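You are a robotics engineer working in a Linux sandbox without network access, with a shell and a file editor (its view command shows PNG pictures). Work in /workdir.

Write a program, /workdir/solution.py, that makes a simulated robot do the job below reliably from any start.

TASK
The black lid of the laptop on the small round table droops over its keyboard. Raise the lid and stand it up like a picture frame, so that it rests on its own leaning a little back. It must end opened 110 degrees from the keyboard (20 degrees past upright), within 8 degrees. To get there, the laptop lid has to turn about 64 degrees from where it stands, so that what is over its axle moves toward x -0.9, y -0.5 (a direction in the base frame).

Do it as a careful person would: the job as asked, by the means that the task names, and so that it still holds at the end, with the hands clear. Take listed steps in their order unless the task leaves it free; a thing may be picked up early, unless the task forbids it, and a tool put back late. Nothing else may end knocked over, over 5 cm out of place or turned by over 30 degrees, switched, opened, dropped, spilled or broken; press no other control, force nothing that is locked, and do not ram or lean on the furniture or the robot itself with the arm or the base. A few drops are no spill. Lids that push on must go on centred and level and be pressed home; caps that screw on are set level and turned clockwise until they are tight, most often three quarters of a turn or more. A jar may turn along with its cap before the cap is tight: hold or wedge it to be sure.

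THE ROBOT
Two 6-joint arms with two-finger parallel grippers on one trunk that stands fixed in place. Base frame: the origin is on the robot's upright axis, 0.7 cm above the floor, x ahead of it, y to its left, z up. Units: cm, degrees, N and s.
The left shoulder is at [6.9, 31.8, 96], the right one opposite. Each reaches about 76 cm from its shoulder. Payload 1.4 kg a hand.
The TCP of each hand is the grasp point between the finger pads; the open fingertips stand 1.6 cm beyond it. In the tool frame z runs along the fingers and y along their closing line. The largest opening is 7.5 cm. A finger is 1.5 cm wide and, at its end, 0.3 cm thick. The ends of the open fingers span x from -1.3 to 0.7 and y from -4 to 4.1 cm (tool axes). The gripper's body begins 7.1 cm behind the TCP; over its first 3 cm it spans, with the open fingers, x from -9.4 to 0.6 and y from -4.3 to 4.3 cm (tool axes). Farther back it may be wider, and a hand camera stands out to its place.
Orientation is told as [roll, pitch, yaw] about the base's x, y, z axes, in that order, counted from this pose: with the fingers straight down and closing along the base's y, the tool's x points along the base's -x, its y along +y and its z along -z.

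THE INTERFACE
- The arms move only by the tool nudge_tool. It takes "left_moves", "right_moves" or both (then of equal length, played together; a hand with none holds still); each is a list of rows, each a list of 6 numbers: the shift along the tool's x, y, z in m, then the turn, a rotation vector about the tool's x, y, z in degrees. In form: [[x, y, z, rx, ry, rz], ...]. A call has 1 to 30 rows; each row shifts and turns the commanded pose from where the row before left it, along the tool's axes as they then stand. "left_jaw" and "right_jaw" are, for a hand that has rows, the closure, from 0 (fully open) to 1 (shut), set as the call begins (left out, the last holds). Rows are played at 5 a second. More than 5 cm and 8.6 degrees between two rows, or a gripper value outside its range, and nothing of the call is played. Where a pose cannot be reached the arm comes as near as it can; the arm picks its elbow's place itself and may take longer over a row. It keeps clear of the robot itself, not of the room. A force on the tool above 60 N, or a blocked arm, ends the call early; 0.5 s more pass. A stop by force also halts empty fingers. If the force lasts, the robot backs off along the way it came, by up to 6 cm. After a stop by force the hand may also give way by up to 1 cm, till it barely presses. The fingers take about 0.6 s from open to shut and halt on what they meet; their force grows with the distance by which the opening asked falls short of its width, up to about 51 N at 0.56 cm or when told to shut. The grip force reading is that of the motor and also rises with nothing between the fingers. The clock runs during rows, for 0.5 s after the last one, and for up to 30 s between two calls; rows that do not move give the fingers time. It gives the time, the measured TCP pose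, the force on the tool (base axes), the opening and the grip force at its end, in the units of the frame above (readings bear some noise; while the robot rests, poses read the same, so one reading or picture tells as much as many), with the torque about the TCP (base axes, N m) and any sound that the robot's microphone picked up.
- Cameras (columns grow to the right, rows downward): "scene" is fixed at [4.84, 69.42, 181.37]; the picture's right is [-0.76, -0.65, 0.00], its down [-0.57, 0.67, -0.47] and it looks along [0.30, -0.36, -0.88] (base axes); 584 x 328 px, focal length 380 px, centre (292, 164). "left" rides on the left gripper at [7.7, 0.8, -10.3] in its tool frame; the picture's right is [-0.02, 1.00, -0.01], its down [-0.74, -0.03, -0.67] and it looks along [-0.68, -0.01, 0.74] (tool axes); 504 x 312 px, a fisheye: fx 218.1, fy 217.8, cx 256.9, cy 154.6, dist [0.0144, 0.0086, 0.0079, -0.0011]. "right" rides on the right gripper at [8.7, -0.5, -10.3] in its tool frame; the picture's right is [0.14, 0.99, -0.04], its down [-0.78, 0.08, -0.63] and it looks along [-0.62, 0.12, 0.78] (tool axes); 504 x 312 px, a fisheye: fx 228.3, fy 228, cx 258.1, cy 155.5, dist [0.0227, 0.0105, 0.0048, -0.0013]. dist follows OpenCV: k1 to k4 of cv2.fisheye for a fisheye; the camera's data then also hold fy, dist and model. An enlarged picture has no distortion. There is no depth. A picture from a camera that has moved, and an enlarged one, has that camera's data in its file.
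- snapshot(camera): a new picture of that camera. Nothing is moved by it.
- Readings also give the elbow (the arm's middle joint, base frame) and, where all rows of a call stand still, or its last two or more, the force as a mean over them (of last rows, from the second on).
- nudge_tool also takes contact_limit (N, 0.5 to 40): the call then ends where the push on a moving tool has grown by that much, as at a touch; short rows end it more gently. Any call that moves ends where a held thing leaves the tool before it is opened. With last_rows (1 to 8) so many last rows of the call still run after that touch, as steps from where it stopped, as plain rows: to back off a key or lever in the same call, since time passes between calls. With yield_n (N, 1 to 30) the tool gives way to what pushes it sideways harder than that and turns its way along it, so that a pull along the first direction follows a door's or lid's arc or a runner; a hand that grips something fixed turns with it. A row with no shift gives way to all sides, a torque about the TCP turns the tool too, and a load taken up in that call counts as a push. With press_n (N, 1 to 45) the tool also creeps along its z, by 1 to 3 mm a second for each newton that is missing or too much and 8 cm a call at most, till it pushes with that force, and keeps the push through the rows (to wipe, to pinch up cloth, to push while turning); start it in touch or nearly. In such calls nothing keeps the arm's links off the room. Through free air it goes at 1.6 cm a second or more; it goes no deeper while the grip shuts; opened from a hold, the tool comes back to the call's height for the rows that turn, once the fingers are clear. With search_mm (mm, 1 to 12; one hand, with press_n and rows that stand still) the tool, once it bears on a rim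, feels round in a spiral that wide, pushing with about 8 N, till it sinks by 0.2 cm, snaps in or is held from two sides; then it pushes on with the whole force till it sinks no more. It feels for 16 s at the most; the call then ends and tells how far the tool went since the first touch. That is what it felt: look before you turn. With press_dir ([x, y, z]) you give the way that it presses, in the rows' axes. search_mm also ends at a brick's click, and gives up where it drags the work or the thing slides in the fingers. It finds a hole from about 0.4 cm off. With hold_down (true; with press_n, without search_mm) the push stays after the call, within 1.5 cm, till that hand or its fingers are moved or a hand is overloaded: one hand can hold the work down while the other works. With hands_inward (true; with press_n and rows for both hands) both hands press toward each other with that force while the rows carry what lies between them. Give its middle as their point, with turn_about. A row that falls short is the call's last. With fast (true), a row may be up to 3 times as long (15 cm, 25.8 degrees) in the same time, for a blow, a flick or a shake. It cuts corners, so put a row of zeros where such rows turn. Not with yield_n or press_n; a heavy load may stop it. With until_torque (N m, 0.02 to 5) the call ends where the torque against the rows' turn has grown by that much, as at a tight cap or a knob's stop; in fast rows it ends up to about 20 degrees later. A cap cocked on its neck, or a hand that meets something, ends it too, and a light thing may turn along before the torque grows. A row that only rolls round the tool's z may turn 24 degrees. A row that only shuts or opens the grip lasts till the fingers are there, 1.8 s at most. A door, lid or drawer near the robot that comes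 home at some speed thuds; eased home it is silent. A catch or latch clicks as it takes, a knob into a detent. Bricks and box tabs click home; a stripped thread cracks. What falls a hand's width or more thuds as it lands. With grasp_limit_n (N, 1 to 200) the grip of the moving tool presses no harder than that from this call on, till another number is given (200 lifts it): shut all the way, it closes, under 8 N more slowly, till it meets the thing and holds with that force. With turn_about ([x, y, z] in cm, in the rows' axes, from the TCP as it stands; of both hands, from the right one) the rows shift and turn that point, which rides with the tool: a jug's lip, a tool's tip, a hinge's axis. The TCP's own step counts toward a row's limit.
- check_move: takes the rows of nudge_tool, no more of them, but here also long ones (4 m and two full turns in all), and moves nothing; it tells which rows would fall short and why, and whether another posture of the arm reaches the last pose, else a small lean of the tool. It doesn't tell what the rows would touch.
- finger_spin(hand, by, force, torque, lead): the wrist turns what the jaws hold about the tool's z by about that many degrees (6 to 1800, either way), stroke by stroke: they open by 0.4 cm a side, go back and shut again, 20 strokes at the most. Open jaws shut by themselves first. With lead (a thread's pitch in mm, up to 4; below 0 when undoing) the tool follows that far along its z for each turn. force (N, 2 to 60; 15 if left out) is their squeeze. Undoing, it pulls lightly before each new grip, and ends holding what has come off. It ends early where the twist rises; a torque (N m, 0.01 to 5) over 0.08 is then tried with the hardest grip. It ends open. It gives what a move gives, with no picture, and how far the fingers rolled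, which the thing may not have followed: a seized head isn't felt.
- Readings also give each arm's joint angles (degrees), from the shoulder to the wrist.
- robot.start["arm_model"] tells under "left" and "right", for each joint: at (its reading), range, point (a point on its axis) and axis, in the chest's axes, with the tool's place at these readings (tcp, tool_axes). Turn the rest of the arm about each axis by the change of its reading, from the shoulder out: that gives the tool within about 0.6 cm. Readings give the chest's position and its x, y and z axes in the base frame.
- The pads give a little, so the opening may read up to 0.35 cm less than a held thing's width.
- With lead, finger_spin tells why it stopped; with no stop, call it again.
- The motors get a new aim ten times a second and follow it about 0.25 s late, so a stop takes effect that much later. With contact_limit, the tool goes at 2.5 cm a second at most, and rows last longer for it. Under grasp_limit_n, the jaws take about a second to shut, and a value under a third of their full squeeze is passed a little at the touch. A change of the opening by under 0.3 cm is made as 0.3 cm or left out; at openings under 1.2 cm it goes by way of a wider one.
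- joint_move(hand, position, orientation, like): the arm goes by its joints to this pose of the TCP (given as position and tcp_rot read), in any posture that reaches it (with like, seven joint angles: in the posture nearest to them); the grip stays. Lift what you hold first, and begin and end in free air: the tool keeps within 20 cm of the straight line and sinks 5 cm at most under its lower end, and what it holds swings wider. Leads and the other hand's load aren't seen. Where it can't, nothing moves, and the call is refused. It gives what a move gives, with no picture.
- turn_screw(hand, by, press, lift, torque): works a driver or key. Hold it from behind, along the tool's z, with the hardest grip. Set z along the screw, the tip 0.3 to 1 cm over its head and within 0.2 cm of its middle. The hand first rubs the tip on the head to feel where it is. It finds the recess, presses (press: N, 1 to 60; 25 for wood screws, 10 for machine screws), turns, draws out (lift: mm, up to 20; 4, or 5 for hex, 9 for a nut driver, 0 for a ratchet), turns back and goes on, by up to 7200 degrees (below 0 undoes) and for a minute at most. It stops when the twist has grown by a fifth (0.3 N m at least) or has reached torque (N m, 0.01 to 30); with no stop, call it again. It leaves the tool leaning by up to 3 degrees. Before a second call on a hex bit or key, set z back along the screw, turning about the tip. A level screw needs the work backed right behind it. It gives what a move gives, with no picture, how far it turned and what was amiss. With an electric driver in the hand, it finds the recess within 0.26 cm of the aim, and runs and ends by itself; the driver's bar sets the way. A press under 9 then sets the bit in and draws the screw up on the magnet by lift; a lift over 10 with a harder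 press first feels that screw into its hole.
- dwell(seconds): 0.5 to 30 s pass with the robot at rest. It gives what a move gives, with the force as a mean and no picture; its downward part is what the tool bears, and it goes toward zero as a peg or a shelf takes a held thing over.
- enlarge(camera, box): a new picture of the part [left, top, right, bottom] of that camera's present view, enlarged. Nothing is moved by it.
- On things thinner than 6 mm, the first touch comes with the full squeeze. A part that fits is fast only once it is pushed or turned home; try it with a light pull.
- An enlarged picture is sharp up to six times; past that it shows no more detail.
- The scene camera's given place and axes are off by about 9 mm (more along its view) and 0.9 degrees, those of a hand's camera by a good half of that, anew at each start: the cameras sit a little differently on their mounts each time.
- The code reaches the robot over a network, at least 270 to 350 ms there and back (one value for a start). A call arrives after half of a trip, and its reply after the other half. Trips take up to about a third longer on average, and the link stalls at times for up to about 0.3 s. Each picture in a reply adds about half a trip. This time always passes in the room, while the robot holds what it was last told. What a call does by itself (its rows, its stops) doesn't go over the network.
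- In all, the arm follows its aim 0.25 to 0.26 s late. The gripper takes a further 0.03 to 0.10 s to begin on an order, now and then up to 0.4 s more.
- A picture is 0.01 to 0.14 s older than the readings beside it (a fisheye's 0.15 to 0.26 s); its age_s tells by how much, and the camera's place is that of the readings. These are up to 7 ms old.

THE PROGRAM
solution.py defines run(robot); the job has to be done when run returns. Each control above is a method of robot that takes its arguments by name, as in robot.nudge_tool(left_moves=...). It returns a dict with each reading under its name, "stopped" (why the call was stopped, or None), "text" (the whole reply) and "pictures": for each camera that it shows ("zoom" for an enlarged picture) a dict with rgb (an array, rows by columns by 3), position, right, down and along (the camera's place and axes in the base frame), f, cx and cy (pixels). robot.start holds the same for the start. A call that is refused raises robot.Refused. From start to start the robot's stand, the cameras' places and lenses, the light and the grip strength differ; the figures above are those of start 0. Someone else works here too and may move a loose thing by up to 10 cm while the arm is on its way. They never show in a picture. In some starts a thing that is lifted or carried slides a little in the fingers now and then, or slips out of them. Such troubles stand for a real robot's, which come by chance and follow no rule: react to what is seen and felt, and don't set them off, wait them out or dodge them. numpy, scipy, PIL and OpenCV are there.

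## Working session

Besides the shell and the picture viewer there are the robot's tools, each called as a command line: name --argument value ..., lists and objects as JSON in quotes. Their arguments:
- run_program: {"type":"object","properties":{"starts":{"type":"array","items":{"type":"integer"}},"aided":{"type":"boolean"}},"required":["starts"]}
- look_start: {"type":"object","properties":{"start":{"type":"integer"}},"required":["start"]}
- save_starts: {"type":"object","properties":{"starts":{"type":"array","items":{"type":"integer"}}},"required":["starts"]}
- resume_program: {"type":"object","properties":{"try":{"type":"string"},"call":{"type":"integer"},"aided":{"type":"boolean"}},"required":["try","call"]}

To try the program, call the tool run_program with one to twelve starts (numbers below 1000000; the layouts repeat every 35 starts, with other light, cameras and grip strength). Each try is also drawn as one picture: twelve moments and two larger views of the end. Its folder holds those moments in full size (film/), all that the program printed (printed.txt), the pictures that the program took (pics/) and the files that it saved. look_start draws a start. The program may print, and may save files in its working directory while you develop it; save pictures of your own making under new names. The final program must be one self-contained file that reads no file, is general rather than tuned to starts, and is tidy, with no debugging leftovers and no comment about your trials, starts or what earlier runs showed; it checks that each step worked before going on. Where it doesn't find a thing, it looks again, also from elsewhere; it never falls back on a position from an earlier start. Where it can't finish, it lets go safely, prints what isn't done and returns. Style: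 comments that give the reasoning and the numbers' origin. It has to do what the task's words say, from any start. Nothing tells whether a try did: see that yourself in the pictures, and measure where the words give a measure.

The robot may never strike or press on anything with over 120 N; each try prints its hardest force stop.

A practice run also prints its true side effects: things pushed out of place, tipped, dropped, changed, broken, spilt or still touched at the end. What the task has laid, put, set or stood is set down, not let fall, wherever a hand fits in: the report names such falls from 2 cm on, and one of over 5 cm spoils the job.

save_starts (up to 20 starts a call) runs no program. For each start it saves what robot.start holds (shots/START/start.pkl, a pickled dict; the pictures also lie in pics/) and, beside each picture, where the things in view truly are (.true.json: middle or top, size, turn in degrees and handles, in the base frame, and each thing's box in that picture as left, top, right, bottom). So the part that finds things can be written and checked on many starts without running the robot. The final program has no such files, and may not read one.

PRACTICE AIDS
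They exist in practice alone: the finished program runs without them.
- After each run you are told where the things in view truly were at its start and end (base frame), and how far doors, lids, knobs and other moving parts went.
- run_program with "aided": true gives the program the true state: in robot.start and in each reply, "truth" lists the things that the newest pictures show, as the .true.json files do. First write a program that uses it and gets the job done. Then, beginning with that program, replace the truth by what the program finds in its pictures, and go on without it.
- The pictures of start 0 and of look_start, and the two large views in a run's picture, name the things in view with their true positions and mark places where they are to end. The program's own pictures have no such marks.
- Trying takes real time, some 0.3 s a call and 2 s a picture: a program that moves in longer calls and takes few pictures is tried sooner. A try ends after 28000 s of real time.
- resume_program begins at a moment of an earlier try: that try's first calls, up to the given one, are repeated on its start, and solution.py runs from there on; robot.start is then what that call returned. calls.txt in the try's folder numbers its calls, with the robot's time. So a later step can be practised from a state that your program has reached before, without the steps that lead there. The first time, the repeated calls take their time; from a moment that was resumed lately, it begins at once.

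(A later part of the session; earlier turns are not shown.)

```bash
cd /workdir && ls && cat src/1_head.py src/2_see.py
```

```text
__pycache__
aided.py
an1.py
an2.py
an3.py
batch.py
core.py
core_hook.py
core_old.py
core_v3.py
core_v4.py
core_v5.py
e1.py
e2.py
e3.py
e4.py
e5.py
e6.py
exp1.py
exp2.py
exp3.py
exp4.py
exp5.py
exp6.py
eyes.py
geo.py
job.py
job_hook.py
job_old.py
job_ratchet.py
job_v3.py
job_v4.py
job_v5.py
kin.py
lever.py
lib.py
photo.py
pics
rect.py
replay.py
runs
sheet.py
sheet2.py
sheet3.py
shots
sim.py
solution.py
src
st10.py
st11.py
st12.py
st13.py
st14.py
st15.py
st16.py
st17.py
st18.py
st19.py
st20.py
st21.py
st22.py
st4.py
st5.py
st6.py
st7.py
st8.py
st9.py
start0
study1.py
study2.py
study3.py
t.py
tab.py
tr.py
try1.py
"""Stand the drooping lid of a laptop up at 110 degrees.

The laptop lies loose with the back of its lid toward the robot, and its hinge may take several times
the 1 N m that the weight of its base can answer. So it is opened as a person would open it: a right
fingertip holds the palm rest down while the left hand draws the lid's top edge back. Two things help
where the left hand cannot get its fingers well behind that edge. The right hand first wedges the lid
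up from beneath. If that is not enough, the laptop is drawn nearer, and put back once it is open.

Units are cm, degrees, N and N m. Places on the laptop are given in its own frame: from the middle of
the hinge, x toward the front edge of its base, y along the hinge to the robot's left, and z up.
"""
from collections import namedtuple

import cv2
import numpy as np
from scipy.optimize import least_squares
from scipy.spatial.transform import Rotation

LOG = lambda *a, **k: None
GOAL, TOLERANCE = 110., 8.
UP = np.array([0., 0., 1.])

# The laptop's build, as measured in close pictures. The screen and the back of the lid lie a little
# off the plane through the hinge's axis. Boxes are given by two corners, the lid's in its own axes.
LID_LENGTH, HALF_WIDTH, SCREEN, BACK, BASE_DEPTH, BASE_HEIGHT = 22.3, 14.8, .13, .83, 22.9, 1.5
LID = np.array([[0, -HALF_WIDTH, SCREEN], [LID_LENGTH, HALF_WIDTH, BACK]])
BASE = np.array([[.1, -HALF_WIDTH, -BASE_HEIGHT], [BASE_DEPTH, HALF_WIDTH, 0]])
DECK = np.array([[.1, -HALF_WIDTH, -.001], [BASE_DEPTH, HALF_WIDTH, 0]])
KEYS = np.array([[2, -13.55, 0], [13.55, 13.55, .001]])
CENTRE = np.array([BASE_DEPTH / 2, 0, 0])
# Where the right fingertip bears: on the palm rest, between the keys and the cable at the front edge.
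SEAT = np.array([14.5, -11, 0])


class Halted(Exception):
    """A step cannot go on. The hands draw back, and the job goes on from what is then seen."""


class GivenUp(Exception):
    """The job cannot be finished."""


def turn(axis, degrees):
    """The rotation matrix about a unit axis."""
    x, y, z = axis
    cross, angle = np.array([[0, -z, y], [z, 0, -x], [-y, x, 0]]), np.radians(degrees)
    return np.eye(3) + np.sin(angle) * cross + (1 - np.cos(angle)) * cross @ cross


def degrees_of(rotation):
    return Rotation.from_matrix(rotation).as_rotvec(degrees=True)


def unit(vectors):
    return vectors / np.linalg.norm(vectors, axis=-1, keepdims=True)


def bearing(point):
    return np.degrees(np.arctan2(point[1], point[0]))


def lid_axes(angle):
    """The lid's axes in the laptop's frame, as rows: up the lid, along the hinge, out of its back."""
    return turn([0, 1, 0], angle)


class Laptop:
    """Where the hinge is, which way the laptop faces, and how far its lid is open."""

    def __init__(self, hinge, yaw, angle):
        self.hinge, self.yaw, self.angle = np.array(hinge, float), yaw, angle
        self.axes = turn(UP, yaw)

    @classmethod
    def of(cls, numbers):
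        return cls(numbers[:3], *numbers[3:5])

    def numbers(self):
        return np.r_[self.hinge, self.yaw, self.angle]

    def world(self, points):
        return self.hinge + np.asarray(points) @ self.axes.T

    def local(self, points):
        return (np.asarray(points) - self.hinge) @ self.axes

    def middle(self):
        """Halfway between the centres of base and lid: the point for a camera to look at."""
        return self.world((CENTRE + LID_LENGTH / 2 * lid_axes(self.angle)[0]) / 2)

    def opened(self, angle):
        return Laptop(self.hinge, self.yaw, angle)

    def shifted(self, shift):
        return Laptop(self.world(shift), self.yaw, self.angle)
# ------------------------------------------------------------------------------------------- seeing

# A usual table height serves to aim the first look only; the fit of the outline finds the true one.
TABLE_RADIUS, USUAL_TABLE_HEIGHT = 31., 74.
SIZE = 520  # pixels a side of a straightened picture
CHANCE = .3  # the share of a wrongly placed outline that clutter may happen to support

# How far a camera may truly be from its data: turn, shift, and the bloom of light parts in pixels.
# The scene camera's figures are the stated ones per axis; a hand's include the play of its arm.
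SCENE_DOUBT, HAND_DOUBT = np.repeat([[.5, .6, .3], [2.5, .7, .3]], [3, 3, 1], axis=1)

Fit = namedtuple('Fit', 'score laptop slips shares')


def colours(picture, points):
    """The picture's colours at a 2-D array of points of the room; NaN where it does not show them."""
    axes = np.array([picture[name] for name in ('right', 'down', 'along')])
    x, y, z = np.moveaxis((points - picture['position']) @ axes.T, -1, 0)
    scale = 1 / np.maximum(z, 1e-3)
    if picture.get('model') == 'fisheye':
        aside = np.arctan2(np.hypot(x, y), z)
        scale = aside * np.polyval([*picture['dist'][::-1], 1], aside ** 2) / (np.hypot(x, y) + 1e-9)
    columns = picture['cx'] - .5 + picture['f'] * scale * x
    rows = picture['cy'] - .5 + picture.get('fy', picture['f']) * scale * y
    return cv2.remap(np.float32(picture['rgb']), np.float32(columns), np.float32(rows), cv2.INTER_LINEAR,
                     borderValue=(np.nan,) * 3)


def find_table(pictures):
    """The middle of the round table within reach: the circle most often orange inside and not outside."""
    x, y = np.mgrid[20:90:2, -70:70:2].reshape(2, -1, 1)
    around = np.radians(np.arange(0, 360, 6))

    def orange(picture, radius):
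        ring = np.broadcast_arrays(x + radius * np.cos(around), y + radius * np.sin(around), USUAL_TABLE_HEIGHT)
        red, _, blue = np.moveaxis(colours(picture, np.stack(ring, -1)), -1, 0)
        return np.maximum((red - blue) / (red + blue + 60), .15)  # up to .15 is grey under a warm light

    steps = [orange(picture, TABLE_RADIUS - 3) - orange(picture, TABLE_RADIUS + 3) for picture in pictures]
    best = np.nansum(np.clip((np.array(steps) - .1) / .15, 0, 1), axis=(0, 2)).argmax()
    return np.r_[x[best], y[best], USUAL_TABLE_HEIGHT]


def box_edges(box):
    """Points 1 cm apart on a box's long edges, short of its rounded corners, and the edges' directions."""
    points, tangents = [], []
    for axis in np.flatnonzero(box[1] - box[0] > 3):
        for corner in ((0, 0), (0, 1), (1, 0), (1, 1)):
            for place in np.arange(box[0, axis] + 1.3, box[1, axis] - 1.2):
                points.append(np.insert(np.delete(box, axis, 1)[corner, (0, 1)], axis, place))
                tangents.append(np.eye(3)[axis])
    return np.array([points, tangents])


LID_EDGES, BASE_EDGES = box_edges(LID), np.hstack([box_edges(BASE), box_edges(KEYS)[:, ::2]])


def edges(angle):
    return np.hstack([LID_EDGES @ lid_axes(angle), BASE_EDGES])


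def outline(angle, eye):
    """The edge points that part black from light as seen from the eye, and the way to the light side.

    The lid, the keys and the sides of the base are black; the deck and the table are light.
    """
    def covered(box, spots, axes=np.eye(3)):
        depths = (box[:, None] - axes @ eye) / ((spots - eye) @ axes.T + 1e-9)
        return depths.min(axis=0).max(axis=1) <= depths.max(axis=0).min(axis=1)

    def black(spots):
        base = covered(BASE, spots) & ~covered(DECK, spots)
        return base | covered(KEYS, spots) | covered(LID, spots, lid_axes(angle))

    points, tangents = edges(angle)
    sides = unit(np.cross(tangents, points - eye))
    a, b, c, d = (black(points + step * sides) for step in (-.5, -.02, .02, .5))
    shown = np.flatnonzero((a == b) & (b != c) & (c == d))  # strips under 0.5 cm are lost in the blur
    return shown, points[shown], (sides * np.where(a, 1, -1)[:, None])[shown]


class View:
    """A picture, straightened about the laptop, in which its outline is sought.

    A slip is the error of the camera's data, in the order of the doubts above. A hand's camera turns
    about the TCP, whose place is known better than its direction.
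    """

    def __init__(self, picture, target, pivot, slip, doubt):
        self.position, self.pivot, self.slip, self.doubt = np.array(picture['position']), pivot, slip, doubt
        along = target - self.position
        right = np.cross(along, UP)
        self.axes = unit(np.array([right, np.cross(along, right), along]))
        self.focal = max(225, 4 * np.linalg.norm(along))  # the cameras resolve about 4 pixels a cm
        y, x = (np.mgrid[:SIZE, :SIZE] - SIZE / 2) / self.focal
        rgb = colours(picture, self.position + np.dstack([x, y, 1 - (x * x + y * y) / 4]) @ self.axes)
        self.rgb = rgb  # LOG(
        self.red, _, blue = np.moveaxis(cv2.GaussianBlur(rgb, (0, 0), .8), -1, 0)
        # Orange counts as light, so that the table stands out from the lid even in its shadow.
        self.light = np.log(np.minimum(self.red + np.maximum(0, self.red - blue - 15), 400) + 20)
        down, right = np.nan_to_num(np.gradient(self.light))
        slope = np.hypot(down, right) + 1e-6
        maps = [np.clip(((right * np.cos(way) + down * np.sin(way)) / slope - .8) / .15, 0, 1)
                * np.clip((slope - .02) / .1, 0, 1) for way in np.arange(16) * np.pi / 8]
        # For each of 16 directions: is there an edge facing that way within two or three pixels?
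        self.maps = np.array([cv2.blur(cv2.dilate(cv2.blur(m, (3, 3)), np.ones((3, 3))), (3, 3)) for m in maps])

    def project(self, points, slip):
        turned = (points - self.pivot - slip[3:6]) @ Rotation.from_rotvec(slip[:3], degrees=True).as_matrix()
        rays = unit((turned + self.pivot - self.position) @ self.axes.T)
        return SIZE / 2 + 2 * self.focal * rays[..., :2] / (1 + rays[..., 2:])

    def draw(self, laptop, slip):
        shown, points, sides = outline(laptop.angle, laptop.local(self.position))
        spots, beside = (self.project(laptop.world(p), slip) for p in (points, points + .1 * sides))
        return shown, spots, unit(beside - spots)

    def scores(self, spots, normals):
        facing = np.round(np.arctan2(normals[:, 1], normals[:, 0]) * 8 / np.pi).astype(int) % 16
        spots = np.clip(spots + .5, 0, SIZE - 1).astype(int)
        return (self.maps[facing, spots[..., 1], spots[..., 0]] - CHANCE).sum(axis=1)

    def guesses(self, near, swing, angles):
        """The three best, distinct placings within 15 cm of the one given and within swing of its yaw."""
        shifts = np.mgrid[-15:15.1:1.2, -15:15.1:1.2, :1].reshape(3, -1).T
        found, best = [], []
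        for yaw in near.yaw + np.arange(-swing, swing + 1, 4):
            for angle in angles:
                laptop = Laptop(near.hinge, yaw, angle)
                shown, _, normals = (values[::2] for values in self.draw(laptop, self.slip))
                spots = self.project(laptop.world(edges(angle)[0, shown]) + shifts[:, None], self.slip)
                scores = self.scores(spots, normals)
                found.append([scores.max(), *(near.hinge + shifts[scores.argmax()]), yaw, angle])
        for guess in np.array(sorted(found, reverse=True))[:, 1:]:
            if len(best) < 3 and all(np.any(np.abs(guess - other) > [4, 4, 4, 9, 13]) for other in best):
                best.append(guess)
        return [Laptop.of(guess) for guess in best]

    def match(self, laptop, slip, reach, roam):
        """The picture's edge within reach (pixels) of each outline point, with a weight for its contrast."""
        shown, spots, normals = self.draw(laptop, slip)
        if roam:  # the camera's turn moves the outline as a whole
            most = self.focal * np.radians(3 * self.doubt[0]) + 6
            shifts = np.mgrid[-most:most:2, -most:most:2].reshape(2, -1).T
            spots += shifts[self.scores(spots + shifts[:, None], normals).argmax()]
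        steps = np.arange(-reach - 1.5, reach + 1.6, .25)
        lines = np.float32(spots[:, None] + steps[:, None] * normals[:, None])
        profiles = (cv2.remap(image, lines, None, cv2.INTER_CUBIC) for image in (self.light, self.red))
        light, red = (np.nan_to_num(profile[:, 8:] - profile[:, :-8]) for profile in profiles)
        # The logarithm picks the right edge but draws it to the dark side, so the last rounds go by red.
        at = (light * np.exp(-.5 * (steps[4:-4] / reach) ** 2) if reach > 3 else red).argmax(axis=1)
        offsets, contrast = steps[4 + at], light[np.arange(len(at)), at]
        weights = np.clip((contrast - .06) / .2, 0, 1) * (np.abs(offsets) < reach)
        return shown, spots + offsets[:, None] * normals, normals, weights

    def misses(self, laptop, slip, match):
        shown, found, normals, _ = match
        spots = self.project(laptop.world(edges(laptop.angle)[0, shown]), slip)
        return np.sum((spots - found) * normals, axis=1) - slip[6]


def settle(views, guess, height, height_doubt):
    """Fit the laptop and the cameras' slips to the edges in all the views, in ever narrower rounds."""
    state = np.concatenate([guess.numbers()] + [view.slip for view in views])
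    expected = np.r_[state[:2], height, state[3:]]
    doubt = np.concatenate([[10, 10, height_doubt, 20, 20]] + [view.doubt for view in views])

    def misses(x):
        return [view.misses(Laptop.of(x), slip, match)
                for view, slip, match in zip(views, x[5:].reshape(-1, 7), matches)]

    def errors(x):
        return np.concatenate([(x - expected) / doubt] + [match[3] * off / (1 + (4 * off / reach) ** 2) ** .3
                                                          for match, off in zip(matches, misses(x))])

    for reach in (8, 6, 4, 2.5, 2):
        matches = [view.match(Laptop.of(state), slip, reach, roam=reach == 8)
                   for view, slip in zip(views, state[5:].reshape(-1, 7))]
        state = least_squares(errors, state, method='lm', ftol=1e-3).x
    support = [match[3] * np.exp(-off ** 2) for match, off in zip(matches, misses(state))]
    return Fit((np.concatenate(support) - CHANCE).sum(), Laptop.of(state), state[5:].reshape(-1, 7),
               [points.mean() for points in support])


def locate(views, near, swing, angles, height_doubt):
    """Each view proposes placings; the one that all the views together support best wins."""
    height = near.hinge[2]
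    guesses = [settle([view], guess, height, min(1, height_doubt)).laptop
               for view in views for guess in view.guesses(near, swing, angles)]
    return max((settle(views, guess, height, height_doubt) for guess in [near] + guesses), key=lambda fit: fit.score)
```

```bash
cd /workdir && cat src/3_arm.py
```

```text
# --------------------------------------------------------------------------------------------- arms

JOINTS = [0, 1, 3, 4, 5, 6]  # the third of the seven readings never moves
# The joints give like springs, so a hand pushes by being aimed beyond what it touches. These rates
# (N m a radian) come from the force readings set against how far the joints then lag.
STIFFNESS = np.array([80., 80., 80., 10., 10., 10.])
FLEX = .075  # the links bend by this share of the lag on top of it, unseen by the motors
MAX_STRAIN = 37.5  # lag in cm plus half the lag in degrees; from about 40 an arm counts as blocked
OPEN = 7.5
FULL_GRIP = 200  # lifts the limit on the grip


class Arm:
    """An arm's kinematics and give. Its postures are arrays of the six joint angles."""

    def __init__(self, start, side):
        self.side, self.mirror = side, -1 if side == 'left' else 1
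        model = start['arm_model'][side]
        chest, axes = np.array(start['chest position']), np.array(start['chest axes'])
        self.at = np.array(model['at'])[JOINTS]
        self.points = np.array(model['point'])[JOINTS] @ axes + chest
        self.axes = unit(np.array(model['axis'])[JOINTS] @ axes)
        self.tcp = np.array(model['tcp']) @ axes + chest
        self.tool = Rotation.from_matrix((np.array(model['tool_axes']) @ axes).T).as_matrix()
        # Margins leave the joints room to push, and keep the elbow from stretching or folding fully.
        low, high = np.array(model['range'])[JOINTS].T
        self.low, self.high = low + [8, 8, 22, 8, 8, 8], high - [8, 8, 27, 18, 8, 3]
        self.aim = self.at.copy()
        self.read(start)

    def read(self, reply):
        self.joints = np.array(reply[self.side + '_joint angles'])[JOINTS]
        self.width = reply[self.side + '_width']
        self.force = np.array(reply[self.side + '_contact_force'])
        self.torque = np.array(reply[self.side + '_wrist_torque'])

    def chain(self, q):
        """The TCP, the tool's axes as columns, and a point and the axis of each joint."""
        rot, shift, points, axes = np.eye(3), np.zeros(3), [], []
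        for point, axis, angle in zip(self.points, self.axes, q - self.at):
            points.append(rot @ point + shift)
            axes.append(rot @ axis)
            step = turn(axis, angle)
            shift, rot = shift + rot @ (point - step @ point), rot @ step
        return rot @ self.tcp + shift, rot @ self.tool, np.array(points), np.array(axes)

    def pose(self, q):
        return self.chain(q)[:2]

    def place(self, q, on_tool=(0, 0, 0)):
        p, r = self.pose(q)
        return p + np.asarray(on_tool) @ r.T

    def bent(self):
        """The posture that the arm truly has under its load."""
        return self.joints - FLEX * (self.aim - self.joints)

    def balls(self, q, opening):
        """Centres and radii of balls that cover the fingers, the gripper, its camera and the forearm."""
        points = self.chain(q)[2]
        finger = np.array([[0, 0, 1, .8], [-1.5, 0, -2.5, 2], [-1.5, 1.4, -7, 2.5], [-7.5, 1.4, -7, 2.5]])
        finger[:, 1] += opening / 2
        hand = np.vstack([finger, finger * [1, -1, 1, 1],
                          [[-4.5, 0, -12, 3.5], [-4.5, 0, -17, 3.5], [4, 0, -12, 1], [9, 0, -11.8, 2.5]]])
        links = np.vstack([np.linspace(points[2], points[3], 5), (points[3] + points[4]) / 2])
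        return np.vstack([self.place(q, hand[:, :3]), links]), np.r_[hand[:, 3], [4] * len(links)]

    def solve(self, errors, seed, hold=.01):
        """The posture near the seed that makes the errors least."""
        seed = np.asarray(seed, float)
        return least_squares(lambda q: np.r_[errors(q), hold * (q - seed)], np.clip(seed, self.low + .1, self.high - .1),
                             bounds=(self.low, self.high), xtol=1e-4, ftol=1e-4).x

    def reach(self, point, rot, seed, on_tool=(0, 0, 0), cm_per_degree=.1):
        def errors(q):
            p, r = self.pose(q)
            return np.r_[p + r @ on_tool - point, cm_per_degree * degrees_of(rot.T @ r)]
        return self.solve(errors, seed, .001)

    def shifted(self, q, shift):
        p, r = self.pose(q)
        return self.reach(p + shift, r, q)

    def lead(self, q, point, force, moment=(0, 0, 0)):
        """How far beyond a posture the joints must be aimed to put this load on that point."""
        _, _, points, axes = self.chain(q)
        torques = np.sum(axes * (np.cross((point - points) / 100, force) + moment), axis=1)
        return np.degrees(torques / STIFFNESS) * (1 + FLEX)

    def strain(self, aim):
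        (p0, r0), (p1, r1) = self.pose(self.joints), self.pose(aim)
        return np.linalg.norm(p1 - p0) + np.linalg.norm(degrees_of(r0.T @ r1)) / 2

    def share(self, q, lead):
        """The share of a lead that the arm can give without counting as blocked."""
        return next((share for share in np.linspace(1, 0, 41) if self.strain(q + share * lead) <= MAX_STRAIN), 0.)

    def pushing(self, q, on_tool, force):
        lead = self.lead(q, self.place(q, on_tool), force)
        return q + self.share(q, lead) * lead

    def went_slack(self):
        """Has the robot dropped a far aim? The shoulder then bears much less than its lag would give."""
        lag = (self.aim - self.joints)[1]
        borne = -self.lead(self.joints, self.place(self.joints), self.force, self.torque)[1]
        return self.strain(self.aim) > 25 and lag > 7 and borne < .3 * lag


class Rig:
    """Both arms, moved together by their joints."""

    def __init__(self, robot):
        self.robot = robot
        self.left, self.right = Arm(robot.start, 'left'), Arm(robot.start, 'right')

    def move(self, goals, jaws=None, step=3., wait=0, **options):
        """Aim each arm at its goal, in rows of at most step cm and 2.2 times as many degrees."""
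        count = 1
        while True:
            paths = {arm: [arm.pose(q) for q in np.linspace(arm.aim, goal, count + 1)] for arm, goal in goals.items()}
            rows = {arm: np.array([[*(r0.T @ (p1 - p0) / 100), *degrees_of(r0.T @ r1)]
                                   for (p0, r0), (p1, r1) in zip(path, path[1:])] + [[0] * 6] * wait)
                    for arm, path in paths.items()}
            longest = (np.linalg.norm(np.vstack(list(rows.values())).reshape(-1, 2, 3), axis=2) * [100, 1 / 2.2]).max()
            if longest <= step:
                break
            count = max(count + 1, int(count * longest / step))
        for arm, opening in (jaws or {}).items():
            options[arm.side + '_jaw'] = float(np.clip(1 - opening / OPEN, 0, 1))
        for first in range(0, count + wait, 30):
            moves = {arm.side + '_moves': rows[arm][first:first + 30].tolist() for arm in goals}
            reply = self.robot.nudge_tool(**moves, **options)
            if reply['stopped']:
                break
        for arm in (self.left, self.right):
            arm.read(reply)
            arm.aim = goals.get(arm, arm.aim)
        if reply['stopped'] or any(arm.went_slack() for arm in goals):
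            for arm in goals:  # a stop puts the aim where the hand is
                arm.aim = arm.joints + np.clip(FLEX * (arm.aim - arm.joints), -2, 2)
            raise Halted(reply['stopped'] or 'the arms went slack')


# ----------------------------------------------------------------------------------- hand postures

# From the laptop's middle, along and across the robot's line to it. From so high up most of the lid
# stands against the table, and the two cameras see it from behind and from the side.
EYES = dict(left=[-21, 18, 46], right=[-16, -32, 39])
CAMERA = np.array([9, 0, -11.8])  # the middle of a hand camera's housing, in tool axes
FINGERTIP = np.array([0, 0, 1.6])
# The right hand as a wedge under the lid: stage, opening, yaw, pitch, roll. It goes in lying flat,
# low enough for a lid at 45 degrees. With its tip kept on the seat it then rolls upright and opens,
# so that the top corner of the gripper, its heel, rises.
WEDGE = np.array([[0, 0, 74, 26, 68], [2, 0, 76, 36, 32], [3, 0, 82, 39, 13],
                  [4, 4, 85, 39, 12], [5, OPEN, 86, 39, 11], [6, OPEN, 88, 42, 2]])
MAX_SKEW = 77  # any flatter, and the far finger lands on the lid's back instead of behind its edge


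def pointing(laptop, yaw, pitch, roll):
    """Tool axes with the fingers turned left of the laptop's x by yaw, and down by pitch."""
    return Rotation.from_euler('ZYZ', [laptop.yaw + yaw, 90 + pitch, roll], degrees=True).as_matrix()


def view_pose(arm, target, aside=(0, 0, 0)):
    """Show the target in the part of the hand's picture that lies beside the shut fingers."""
    eye = target + turn(UP, bearing(target)) @ np.add(EYES[arm.side], aside)

    def errors(q):
        p, r = arm.pose(q)
        camera = p + r @ CAMERA
        return np.r_[.3 * (camera - eye), 40 * (unit((target - camera) @ r) - [-.4, .49 * arm.mirror, .775])]
    return arm.solve(errors, [20, 10, 70, 50, 90, -60])


def lower_tip(opening):
    return np.array([.7, -opening / 2 - .25, 1.6])


def heel(opening):
    return np.array([-9.4, max(4.3, opening / 2 + 2.8), -7])


def wedge_pose(arm, laptop, stage, spot, seed=(5, 70, 45, 20, 45, 25)):
    """The posture and opening for a stage of the wedge, with the camera kept above the table."""
    opening, yaw, pitch, roll = (np.interp(stage, WEDGE[:, 0], column) for column in WEDGE.T[1:])
    wanted, tip = pointing(laptop, yaw, pitch, roll), lower_tip(opening)

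    def errors(q):
        p, r = arm.pose(q)
        return np.r_[2 * (p + r @ tip - laptop.world(spot)), 30 * (r[2, 1] - wanted[2, 1]),
                     [5, 5, 10] * (r[:, 2] - wanted[:, 2]), 3 * max(0, 2.4 - (r @ (CAMERA - tip))[2])]
    return arm.solve(errors, seed, .002), opening


def backstop_pose(arm, laptop, behind, height):
    """Shut fingers pointing at the rear edge of the base, steeper where the arm would be cramped."""
    return arm.reach(laptop.world([-behind, -10, height]), pointing(laptop, -20, 30, 90),
                     [35, 60, 90, -30, 97, -85], FINGERTIP, cm_per_degree=.02)


def pad_normal(arm, rot):
    """From the far finger, which goes behind the lid, toward the near one."""
    return rot[:, 1] * arm.mirror


def skew_of(arm, rot, laptop):
    """The angle between the pads and the lid. A far or low lid can only be taken askew."""
    along, _, normal = lid_axes(laptop.angle) @ (pad_normal(arm, rot) @ laptop.axes)
    return np.degrees(np.arctan2(-along, normal))


def bite(arm, skew, shut=0):
    """Where the lid's edge lies on the far pad: 3.5 cm in, or as deep as the near finger allows.

    At shut 0 the jaws are wide open; at 1 the near fingertip touches the lid's back.
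    """
    skew, thickness = np.radians(np.clip(skew, 5, MAX_SKEW - 1)), BACK - SCREEN
    depth = min(3.5, OPEN / np.tan(skew) - thickness / np.sin(skew))
    opening = OPEN + shut * (depth * np.tan(skew) + thickness / np.cos(skew) - OPEN)
    return FINGERTIP + [-.3, -arm.mirror * opening / 2, -depth]


def hook_pose(arm, laptop, across, seed=(25, 65, 30, 50, 88, -65), shut=0, wrist=62, least=15):
    """The posture astride the lid's top edge with the skew nearest to least, and that skew.

    The wrist is bent no further than given, since it must be aimed further still to pull.
    """
    edge = [LID_LENGTH, across, SCREEN] @ lid_axes(laptop.angle)

    def errors(q):
        p, r = arm.pose(q)
        skew = skew_of(arm, r, laptop)
        return np.r_[[10, 2, 10] * (laptop.local(p + r @ bite(arm, skew, shut)) - edge),
                     [30, 3] * (laptop.axes[:, 1] @ r[:, 1:]), .05 * (skew - least), .5 * max(0, q[3] - wrist)]
    q = arm.solve(errors, seed)
    return q, skew_of(arm, arm.pose(q)[1], laptop)
```

```bash
cd /workdir && cat job.py
```

```text
from core import *
LOG=lambda *a,**k:None
SPOT=np.array([14.5,-11,0])
TIP=np.array([0,0,1.6])
MIDDLE=np.array([11.5,0,0])
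HOOK_SEED=dict(left=np.array([30,65,30,50,88,100.]),right=np.array([20,65,30,50,90,-60.]))
WAY_IN=([-4,-14,11],[-2,-10,4.5],[-.5,-4,3],[0,0,1.7])
P.update(across=-8,ts=2.0,hmax=27,aim=36,c0=.55,c1=.45,near=61,dmax=7,heavy=99,shut=52,lev2=54,reach=73)
class Job(Rig):
    def views(self,laptop):
        return {arm:view_pose(arm,laptop.middle()) for arm in (self.right,self.left)}
    def travel(self,arm,goal,opening):
        laptop=self.laptop;along,normal=lid_axes(laptop.angle);other=self.left if arm is self.right else self.right
        others,sizes=other.balls(other.joints,other.width)
        def room(q):
            centres,radii=arm.balls(q,max(opening,arm.width));local=laptop.local(centres);beside=self.home.local(centres)
            return np.min([box_distance(np.c_[local@along,local[:,1],local@normal],[0,-HALF_WIDTH,0],[LID_LENGTH,HALF_WIDTH,BACK]),local[:,2],box_distance(centres,[-12,-36,0],[12,36,102]),
                box_distance(beside,[2,16,0],[40,60,34]),box_distance(beside,[-16,16,0],[40,60,9]),
                (np.linalg.norm(centres[:,None]-others,axis=2)-sizes).min(axis=1)]-radii)
        start=arm.aim;need=min(3,room(start)-.3,room(goal)-.3)
        def clear(a,b): return all(room(q)>need for q in np.linspace(a,b,2+int(np.abs(b-a).max()/4)))
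        spread=np.random.default_rng(0).normal(size=(600,6))*np.linspace(0,1,600)[:,None]**.5*[30,40,50,50,40,40]
        outward,inward=[start],[goal]
        for q in np.clip((start+goal)/2+spread,arm.low,arm.high):
            pairs=[]
            if clear(q,start): outward.append(q);pairs+=[(q,b) for b in inward]
            if clear(q,goal): inward.append(q);pairs+=[(a,q) for a in outward]
            way=next((pair for pair in pairs if clear(*pair)),None)
            if way:
                for q in (*way,goal):
                    if q is not arm.aim: self.move({arm:q},{arm:opening})
                return
        raise Halted('no clear way')
    def stop_pose(self,arm,laptop,p):
        return arm.reach(laptop.world(p),pointing(laptop,20*arm.mirror,30,90),np.array([35,60,90,-30,97,85.*arm.mirror]),TIP)
    def tip(self,laptop):
        p,r=self.right.pose(self.right.bent())
        return laptop.local(p+r@lower_tip(self.right.width))
    def press(self,laptop,q,force,opening=0):
        p,r=self.right.pose(q)
        return self.right.capped(q,self.right.lead(q,p+r@lower_tip(opening),laptop.axes@force))
    def seat(self,laptop,stage=0,lift=0):
        return lever_pose(self.right,laptop,stage,self.spot+lift*UP,np.array([5,70,45,20,45,25.]))[0]
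    def enter(self,laptop):
        left,right=self.left,self.right;self.spot=SPOT
        q=self.seat(laptop)
        way=[right.shifted(q,laptop.axes@d) for d in WAY_IN]
        self.travel(right,way[0],0)
        self.move({right:way[1]},step=2)
        self.look('near')
        self.move({right:way[2]},step=2)
        self.move({right:way[3]},step=1.5)
        self.move({right:self.press(laptop,q,[0,0,-10])},step=1.5,wait=1)
        self.spot=np.r_[SPOT[:2],self.tip(laptop)[2]]
        LOG(self,'seated',z=self.spot[2]*10,f=self.tip(laptop)[0]*10)
    def lever(self,laptop):
        left,right,spot=self.left,self.right,self.spot
        self.travel(left,self.stop_pose(left,laptop,[-4,-10,4]),0)
        for z in (0,-2.5): self.move({left:self.stop_pose(left,laptop,[-2.5,-10,z])},step=1.5)
        stop=self.stop_pose(left,laptop,[0,-10,-1.4]);rear=laptop.world([0,-10,-1.4]);peak=0
        def stroke(stages):
            nonlocal peak
            heave,trim=0.,np.zeros(3);k=waited=0;q=self.seat(laptop,stages[0])
            while waited<12:
                q,opening=lever_pose(right,laptop,stages[k],spot,q)
                on_tool=[-9.4,max(4.3,opening/2+2.8),-7]
                p,r=right.pose(q);tip,heel=p+r@lower_tip(opening),p+r@on_tool
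                f,_,z=laptop.local(heel);normal=laptop.axes@[-z,0,f]/np.hypot(f,z)
                trim[2]=-12-.7*heave
                lead=right.lead(q,tip,laptop.axes@trim)+right.lead(q,heel,heave*normal);share=right.share(q,lead);heave*=share
                self.move({right:q+share*lead,left:stop+left.lead(stop,rear,laptop.axes@[max(2,.85*heave-4),0,-4])},{right:opening},step=1.5,wait=1,grasp_limit_n=200)
                p,r=right.pose(right.bent());lag=(heel-p-r@on_tool)@normal;off=self.tip(laptop)-spot
                LOG(self,'lever',s=stages[k]*100,heave=heave,sh=share*100,lag=lag*10,f=off[0]*10,h=off[1]*10,z=off[2]*10)
                peak=max(peak,heave)
                heave=max(0,heave+np.clip(3*lag,-4,3))
                if stages[k]>1: trim=np.clip(trim-.5*(off-[1.3*lag,0,0]),-6,6)
                waited+=1 if share==1 else 4
                if off[2]>1.2 or heave>P['hmax'] or k==len(stages)-1 and lag<.5: break
                if lag<.8 and k<len(stages)-1: k,waited=k+1,0
            return stages[k]
        first=np.interp(laptop.angle,[46,54,62],[1.6,2.8,3.6])
        self.move({right:self.seat(laptop,min(first,3),.7),left:stop},step=2)
        stage=stroke(np.r_[6:first:-.2][::-1])
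        self.move({right:self.press(laptop,self.seat(laptop,max(2,stage-1.5)),[0,0,-4],6),left:self.stop_pose(left,laptop,[-2.5,-10,0])},step=2)
        self.move({right:self.seat(laptop,2,1.5),left:self.stop_pose(left,laptop,[-5,-10,4])},{right:0},step=2)
        self.move({right:self.seat(laptop,lift=1.5)},step=2)
        return stage<5.5
    def leave(self,laptop):
        for d in ([0,-3,3],[-2,-15,10]): self.move({self.right:self.right.shifted(self.seat(laptop),laptop.axes@d)},step=2)
        self.travel(self.right,self.views(laptop)[self.right],0)
    def straddle(self,arm,laptop,across,**shape):
        q,skew=hook_pose(arm,laptop,laptop.angle,across,**shape)
        r=arm.pose(q)[1];pad=pad_normal(arm,r)
        self.travel(arm,arm.shifted(q,-2*pad-8*r[:,2]+2*UP),7.5)
        self.look('hook')
        self.move({arm:arm.shifted(q,-2*pad-3*r[:,2])},step=2)
        self.move({arm:arm.shifted(q,-2*pad+.5*r[:,2])},step=1.5)
        if skew>55: self.move({arm:arm.shifted(q,-.7*pad+1.2*r[:,2]-1.5*UP)},step=1.5)
        return q,skew
    def unhook(self,arm,shut=0):
        q=arm.bent();r=arm.pose(q)[1];side=-pad_normal(arm,r)*2*(1-shut)
        self.move({arm:q},step=2,grasp_limit_n=8)
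        self.move({arm:arm.shifted(q,side-1*r[:,2])},{arm:7.5},step=2,wait=2,grasp_limit_n=200)
        self.move({arm:arm.shifted(q,side-8*r[:,2]+2*UP)},step=2);LOG(self,'off')
    def release(self,laptop):
        self.move({self.right:self.press(laptop,self.seat(laptop),[0,0,-2])},step=2)
        self.move({self.right:self.seat(laptop,lift=1.5)})
    def drag(self,arm,laptop,way,across,held):
        q,skew=self.straddle(arm,laptop,across,wrist=62);pad=bite(arm,skew)
        pull,extra,done,rise,trail,d=2.,0.,0.,0,[],0
        for k in range(30):
            there=Laptop(laptop.world([-d,-.05*d,0]),laptop.yaw,laptop.angle)
            q,skew=hook_pose(arm,there,laptop.angle,across,q,wrist=62)
            q=arm.shifted(q,arm.pose(q)[1]@(bite(arm,skew)-pad+[0,0,1]));p,r=arm.pose(q)
            goals={arm:arm.capped(q,arm.lead(q,p+r@pad,laptop.axes@[-pull,0,-3-.3*pull-extra*(not held)]))}
            if held: goals[self.right]=self.press(there,self.seat(there),[-2*(k>0),0,min(-4,13*across/(across+11))-extra])
            self.move(goals,step=1.2,wait=int(not k))
            p,r=arm.pose(arm.bent());f,_,z=laptop.local(p+r@pad)
            if not k: level,front=z,f
            gain,done,rise=front-f-done,front-f,z-level;LOG(self,'drag',d=done*10,s=skew,H=pull,D=extra,rise=rise*10)
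            trail=trail*int(rise>.5)+[goals]
            if abs(rise)>2.5 or done>way-.5: break
            extra=np.clip(extra+np.clip(6*(rise-.4),-.5,4),0,22)
            pull=np.clip(pull+np.clip(2*(d-done-.3),-2,2),2,12);d=min(d+1.2*(rise<.8 or extra==22),done+3)
        self.look('dragged')
        for goals in trail[-2::-1] if rise>1.2 else []: self.move(goals,step=1.2)
        self.unhook(arm)
        if held: self.release(there)
        return there
    def pull(self,laptop,goal,sparing):
        left,right=self.left,self.right;across=P['across'];hinge_axis=-laptop.axes[:,1]
        angle=laptop.angle;seat=self.seat(laptop)
        q,skew=self.straddle(left,laptop,across);r=left.pose(q)[1]
        self.move({right:self.press(laptop,seat,[2,0,-26])},step=1.5)
        def felt():
            p,r=left.pose(left.bent());f,_,z=laptop.local(p+r@[-.3,left.width/2,bite(left,skew)[2]])
            return np.degrees(np.arctan2(z,f)),np.hypot(f,z)
        self.move({left:q+left.lead(q,left.pose(q)[0],4*pad_normal(left,r)+3*r[:,2])},step=1.5,wait=1)
        first=radius=felt()[1];LOG(self,'straddled',skew=skew,est=felt()[0],r=first*10)
        torque=stuck=0;shut=0
        if angle>90: goal+=felt()[0]-angle
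        for k in range(60):
            wanted=min(4,goal+1-angle)
            step=wanted*np.interp(skew,[40,65],[1,.25])
            if shut or torque>P['ts'] and skew<P['shut'] and angle<85: shut=min(1,shut+.25)
            q,skew=hook_pose(left,laptop,angle+step,across,q,shut,P['j4'])
            along,normal=lid_axes(angle+step);p,r=left.pose(q);pad=bite(left,skew,shut);span=np.hypot(2*pad[1],1.6-pad[2])/100
            near=np.clip(np.interp(skew,[35,55,68],[P['c0'],P['c1'],0])*(torque-1.5)/span,3,40)*(shut==1)
            force=(torque-near*span)*100/LID_LENGTH
            for cone in range(P['cone'],36,3):
                inward=2+max((force+near+3)*np.tan(np.radians(skew+step-cone)),.7*force)+np.clip(6*(radius-first),0,6)
                if shut<1: inward=min(inward,(force+3)*np.tan(np.radians(min(80,skew+10))))
                push=force*normal-inward*along
                lead=left.lead(q,p+r@pad,laptop.axes@push,near*span*hinge_axis);share=left.share(q,lead)
                if share==1: break
            grip=((force+2*near)*np.cos(np.radians(skew))+inward*np.sin(np.radians(skew)))/2
            hold=self.press(laptop,seat,[np.clip(-.45*push[0]+2,0,7.5),0,-30])
            self.move({left:q+share*lead,right:hold},{left:0 if shut==1 else 2*pad[1]},step=1.5,wait=1,grasp_limit_n=float(max(8,grip)) if shut==1 else 200)
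            before,(angle,radius)=angle,felt()
            LOG(self,'pull',c=cone,j4=left.aim[3],s=skew,T=torque*10,I=inward,F=force,Q=near,est=angle,r=radius*10,z=10*(self.tip(laptop)-self.spot)[2])
            if k%8==0: self.look('pulling')
            torque=np.clip(share*torque+np.clip(.16*(.8*wanted-angle+before),-.55,.15 if 0<shut<1 else .55),0,6.5)
            stuck=stuck+1 if angle-before<.5 and (share<1 or torque==6.5) else 0
            if goal-angle<1 or stuck>=3 or abs(radius-LID_LENGTH)>3.5 or sparing and torque>np.interp(skew,[45,52,70],[7,3.3,2.2]): break
        self.unhook(left,shut)
        self.release(laptop)
        return goal-angle>8
    def restore(self,laptop,home):
        left=self.left;shape=dict(wrist=70,least=0)
        q,skew=self.straddle(left,laptop,0,**shape)
        q,skew=hook_pose(left,laptop,laptop.angle,0,q,1,**shape)
        self.move({left:q},{left:3},step=1.5)
        self.move({left:q},{left:0},wait=5,grasp_limit_n=35);LOG(self,'pinched',s=skew)
        end=np.r_[home.world([-1.5,-.5,0])[:2],laptop.hinge[2]];way=end-laptop.hinge;push=4*way/np.linalg.norm(way)
        for share in np.linspace(0,1,2+int(np.linalg.norm(way)/3))[1:]:
            there=Laptop(laptop.hinge+share*way,laptop.yaw+share*(home.yaw-laptop.yaw),laptop.angle)
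            q,skew=hook_pose(left,there,laptop.angle,0,q,1,**shape)
            self.move({left:q+left.lead(q,there.hinge+8*UP,push)},step=.8);LOG(self,'restoring',s=skew)
        self.laptop=there
        self.unhook(left,1)
def run(robot,look):
    job=Job(robot);left,right=job.left,job.right
    job.look=lambda tag:look(job,tag)
    job.home=job.laptop=laptop=job.look('start')
    for arm,q in job.views(laptop).items(): job.travel(arm,q,0)
    job.home=job.laptop=home=laptop=job.look('views')
    def again(tag):
        job.laptop=job.look('off')
        job.travel(left,job.views(job.laptop)[left],0);LOG(job,tag);job.laptop=job.look('between');return job.laptop
    def drawn(): return MIDDLE[0]-home.local(laptop.world(MIDDLE))[0]
    def skew(across=P['across'],wrist=56,arm=left): return hook_pose(arm,laptop,laptop.angle,across,wrist=wrist)[1]
    def beyond(): return np.linalg.norm(laptop.world(SPOT)-right.points[1])-P['reach']
    for k in range(5):
        if beyond()<0: break
        job.drag(left,laptop,min(8,1.2*beyond()+2),np.clip((home.yaw-8-laptop.yaw)/3,-3,3),False);laptop=again('Bdrew%d'%k)
    if beyond()>1: raise Halted('out of reach')
    job.enter(laptop);stiff=levered=False;drags=0
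    for k in range(P.get('tries',9)):
        if laptop.angle>GOAL-4.5: break
        way=min(11.5-drawn(),(skew()-P['aim'])/2.5)
        if not levered and skew()>(P['lev2'] if stiff else 48) and laptop.angle<64:
            stiff|=job.lever(laptop);laptop=again('levered%d'%drags);levered=True
        elif (stiff or skew()>72) and way>2.5 and drags<4:
            steer=np.clip((home.yaw-laptop.yaw)/3,-2,2)
            across=next((h for h,most in ((-4+2*steer,62),(-2,68),(0,72),(2,76)) if skew(h,62)<most),None)
            if across is not None: job.drag(left,laptop,min(way,7-across),across,True)
            else:
                job.leave(laptop)
                across=next((h for h in (steer,-3) if skew(h,62,right)<77),-6)
                job.laptop=job.drag(right,laptop,min(way,7+across/2),across,False)
                job.travel(right,job.views(job.laptop)[right],0)
                laptop=again('Rdrew');job.enter(laptop)
            laptop=again('drew%d'%drags);levered=drawn()<9;drags+=1
        elif skew()<78:
            stiff|=job.pull(laptop,GOAL,way>2.5 and drags<4);laptop=again('pulled%d'%drags)
        else: break
    job.leave(laptop)
    job.laptop=laptop=job.look('end');LOG(job,'open')
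    for k in range(5):
        if drawn()<3: break
        job.restore(laptop,home);laptop=again('back')
    LOG(job,'end')
```

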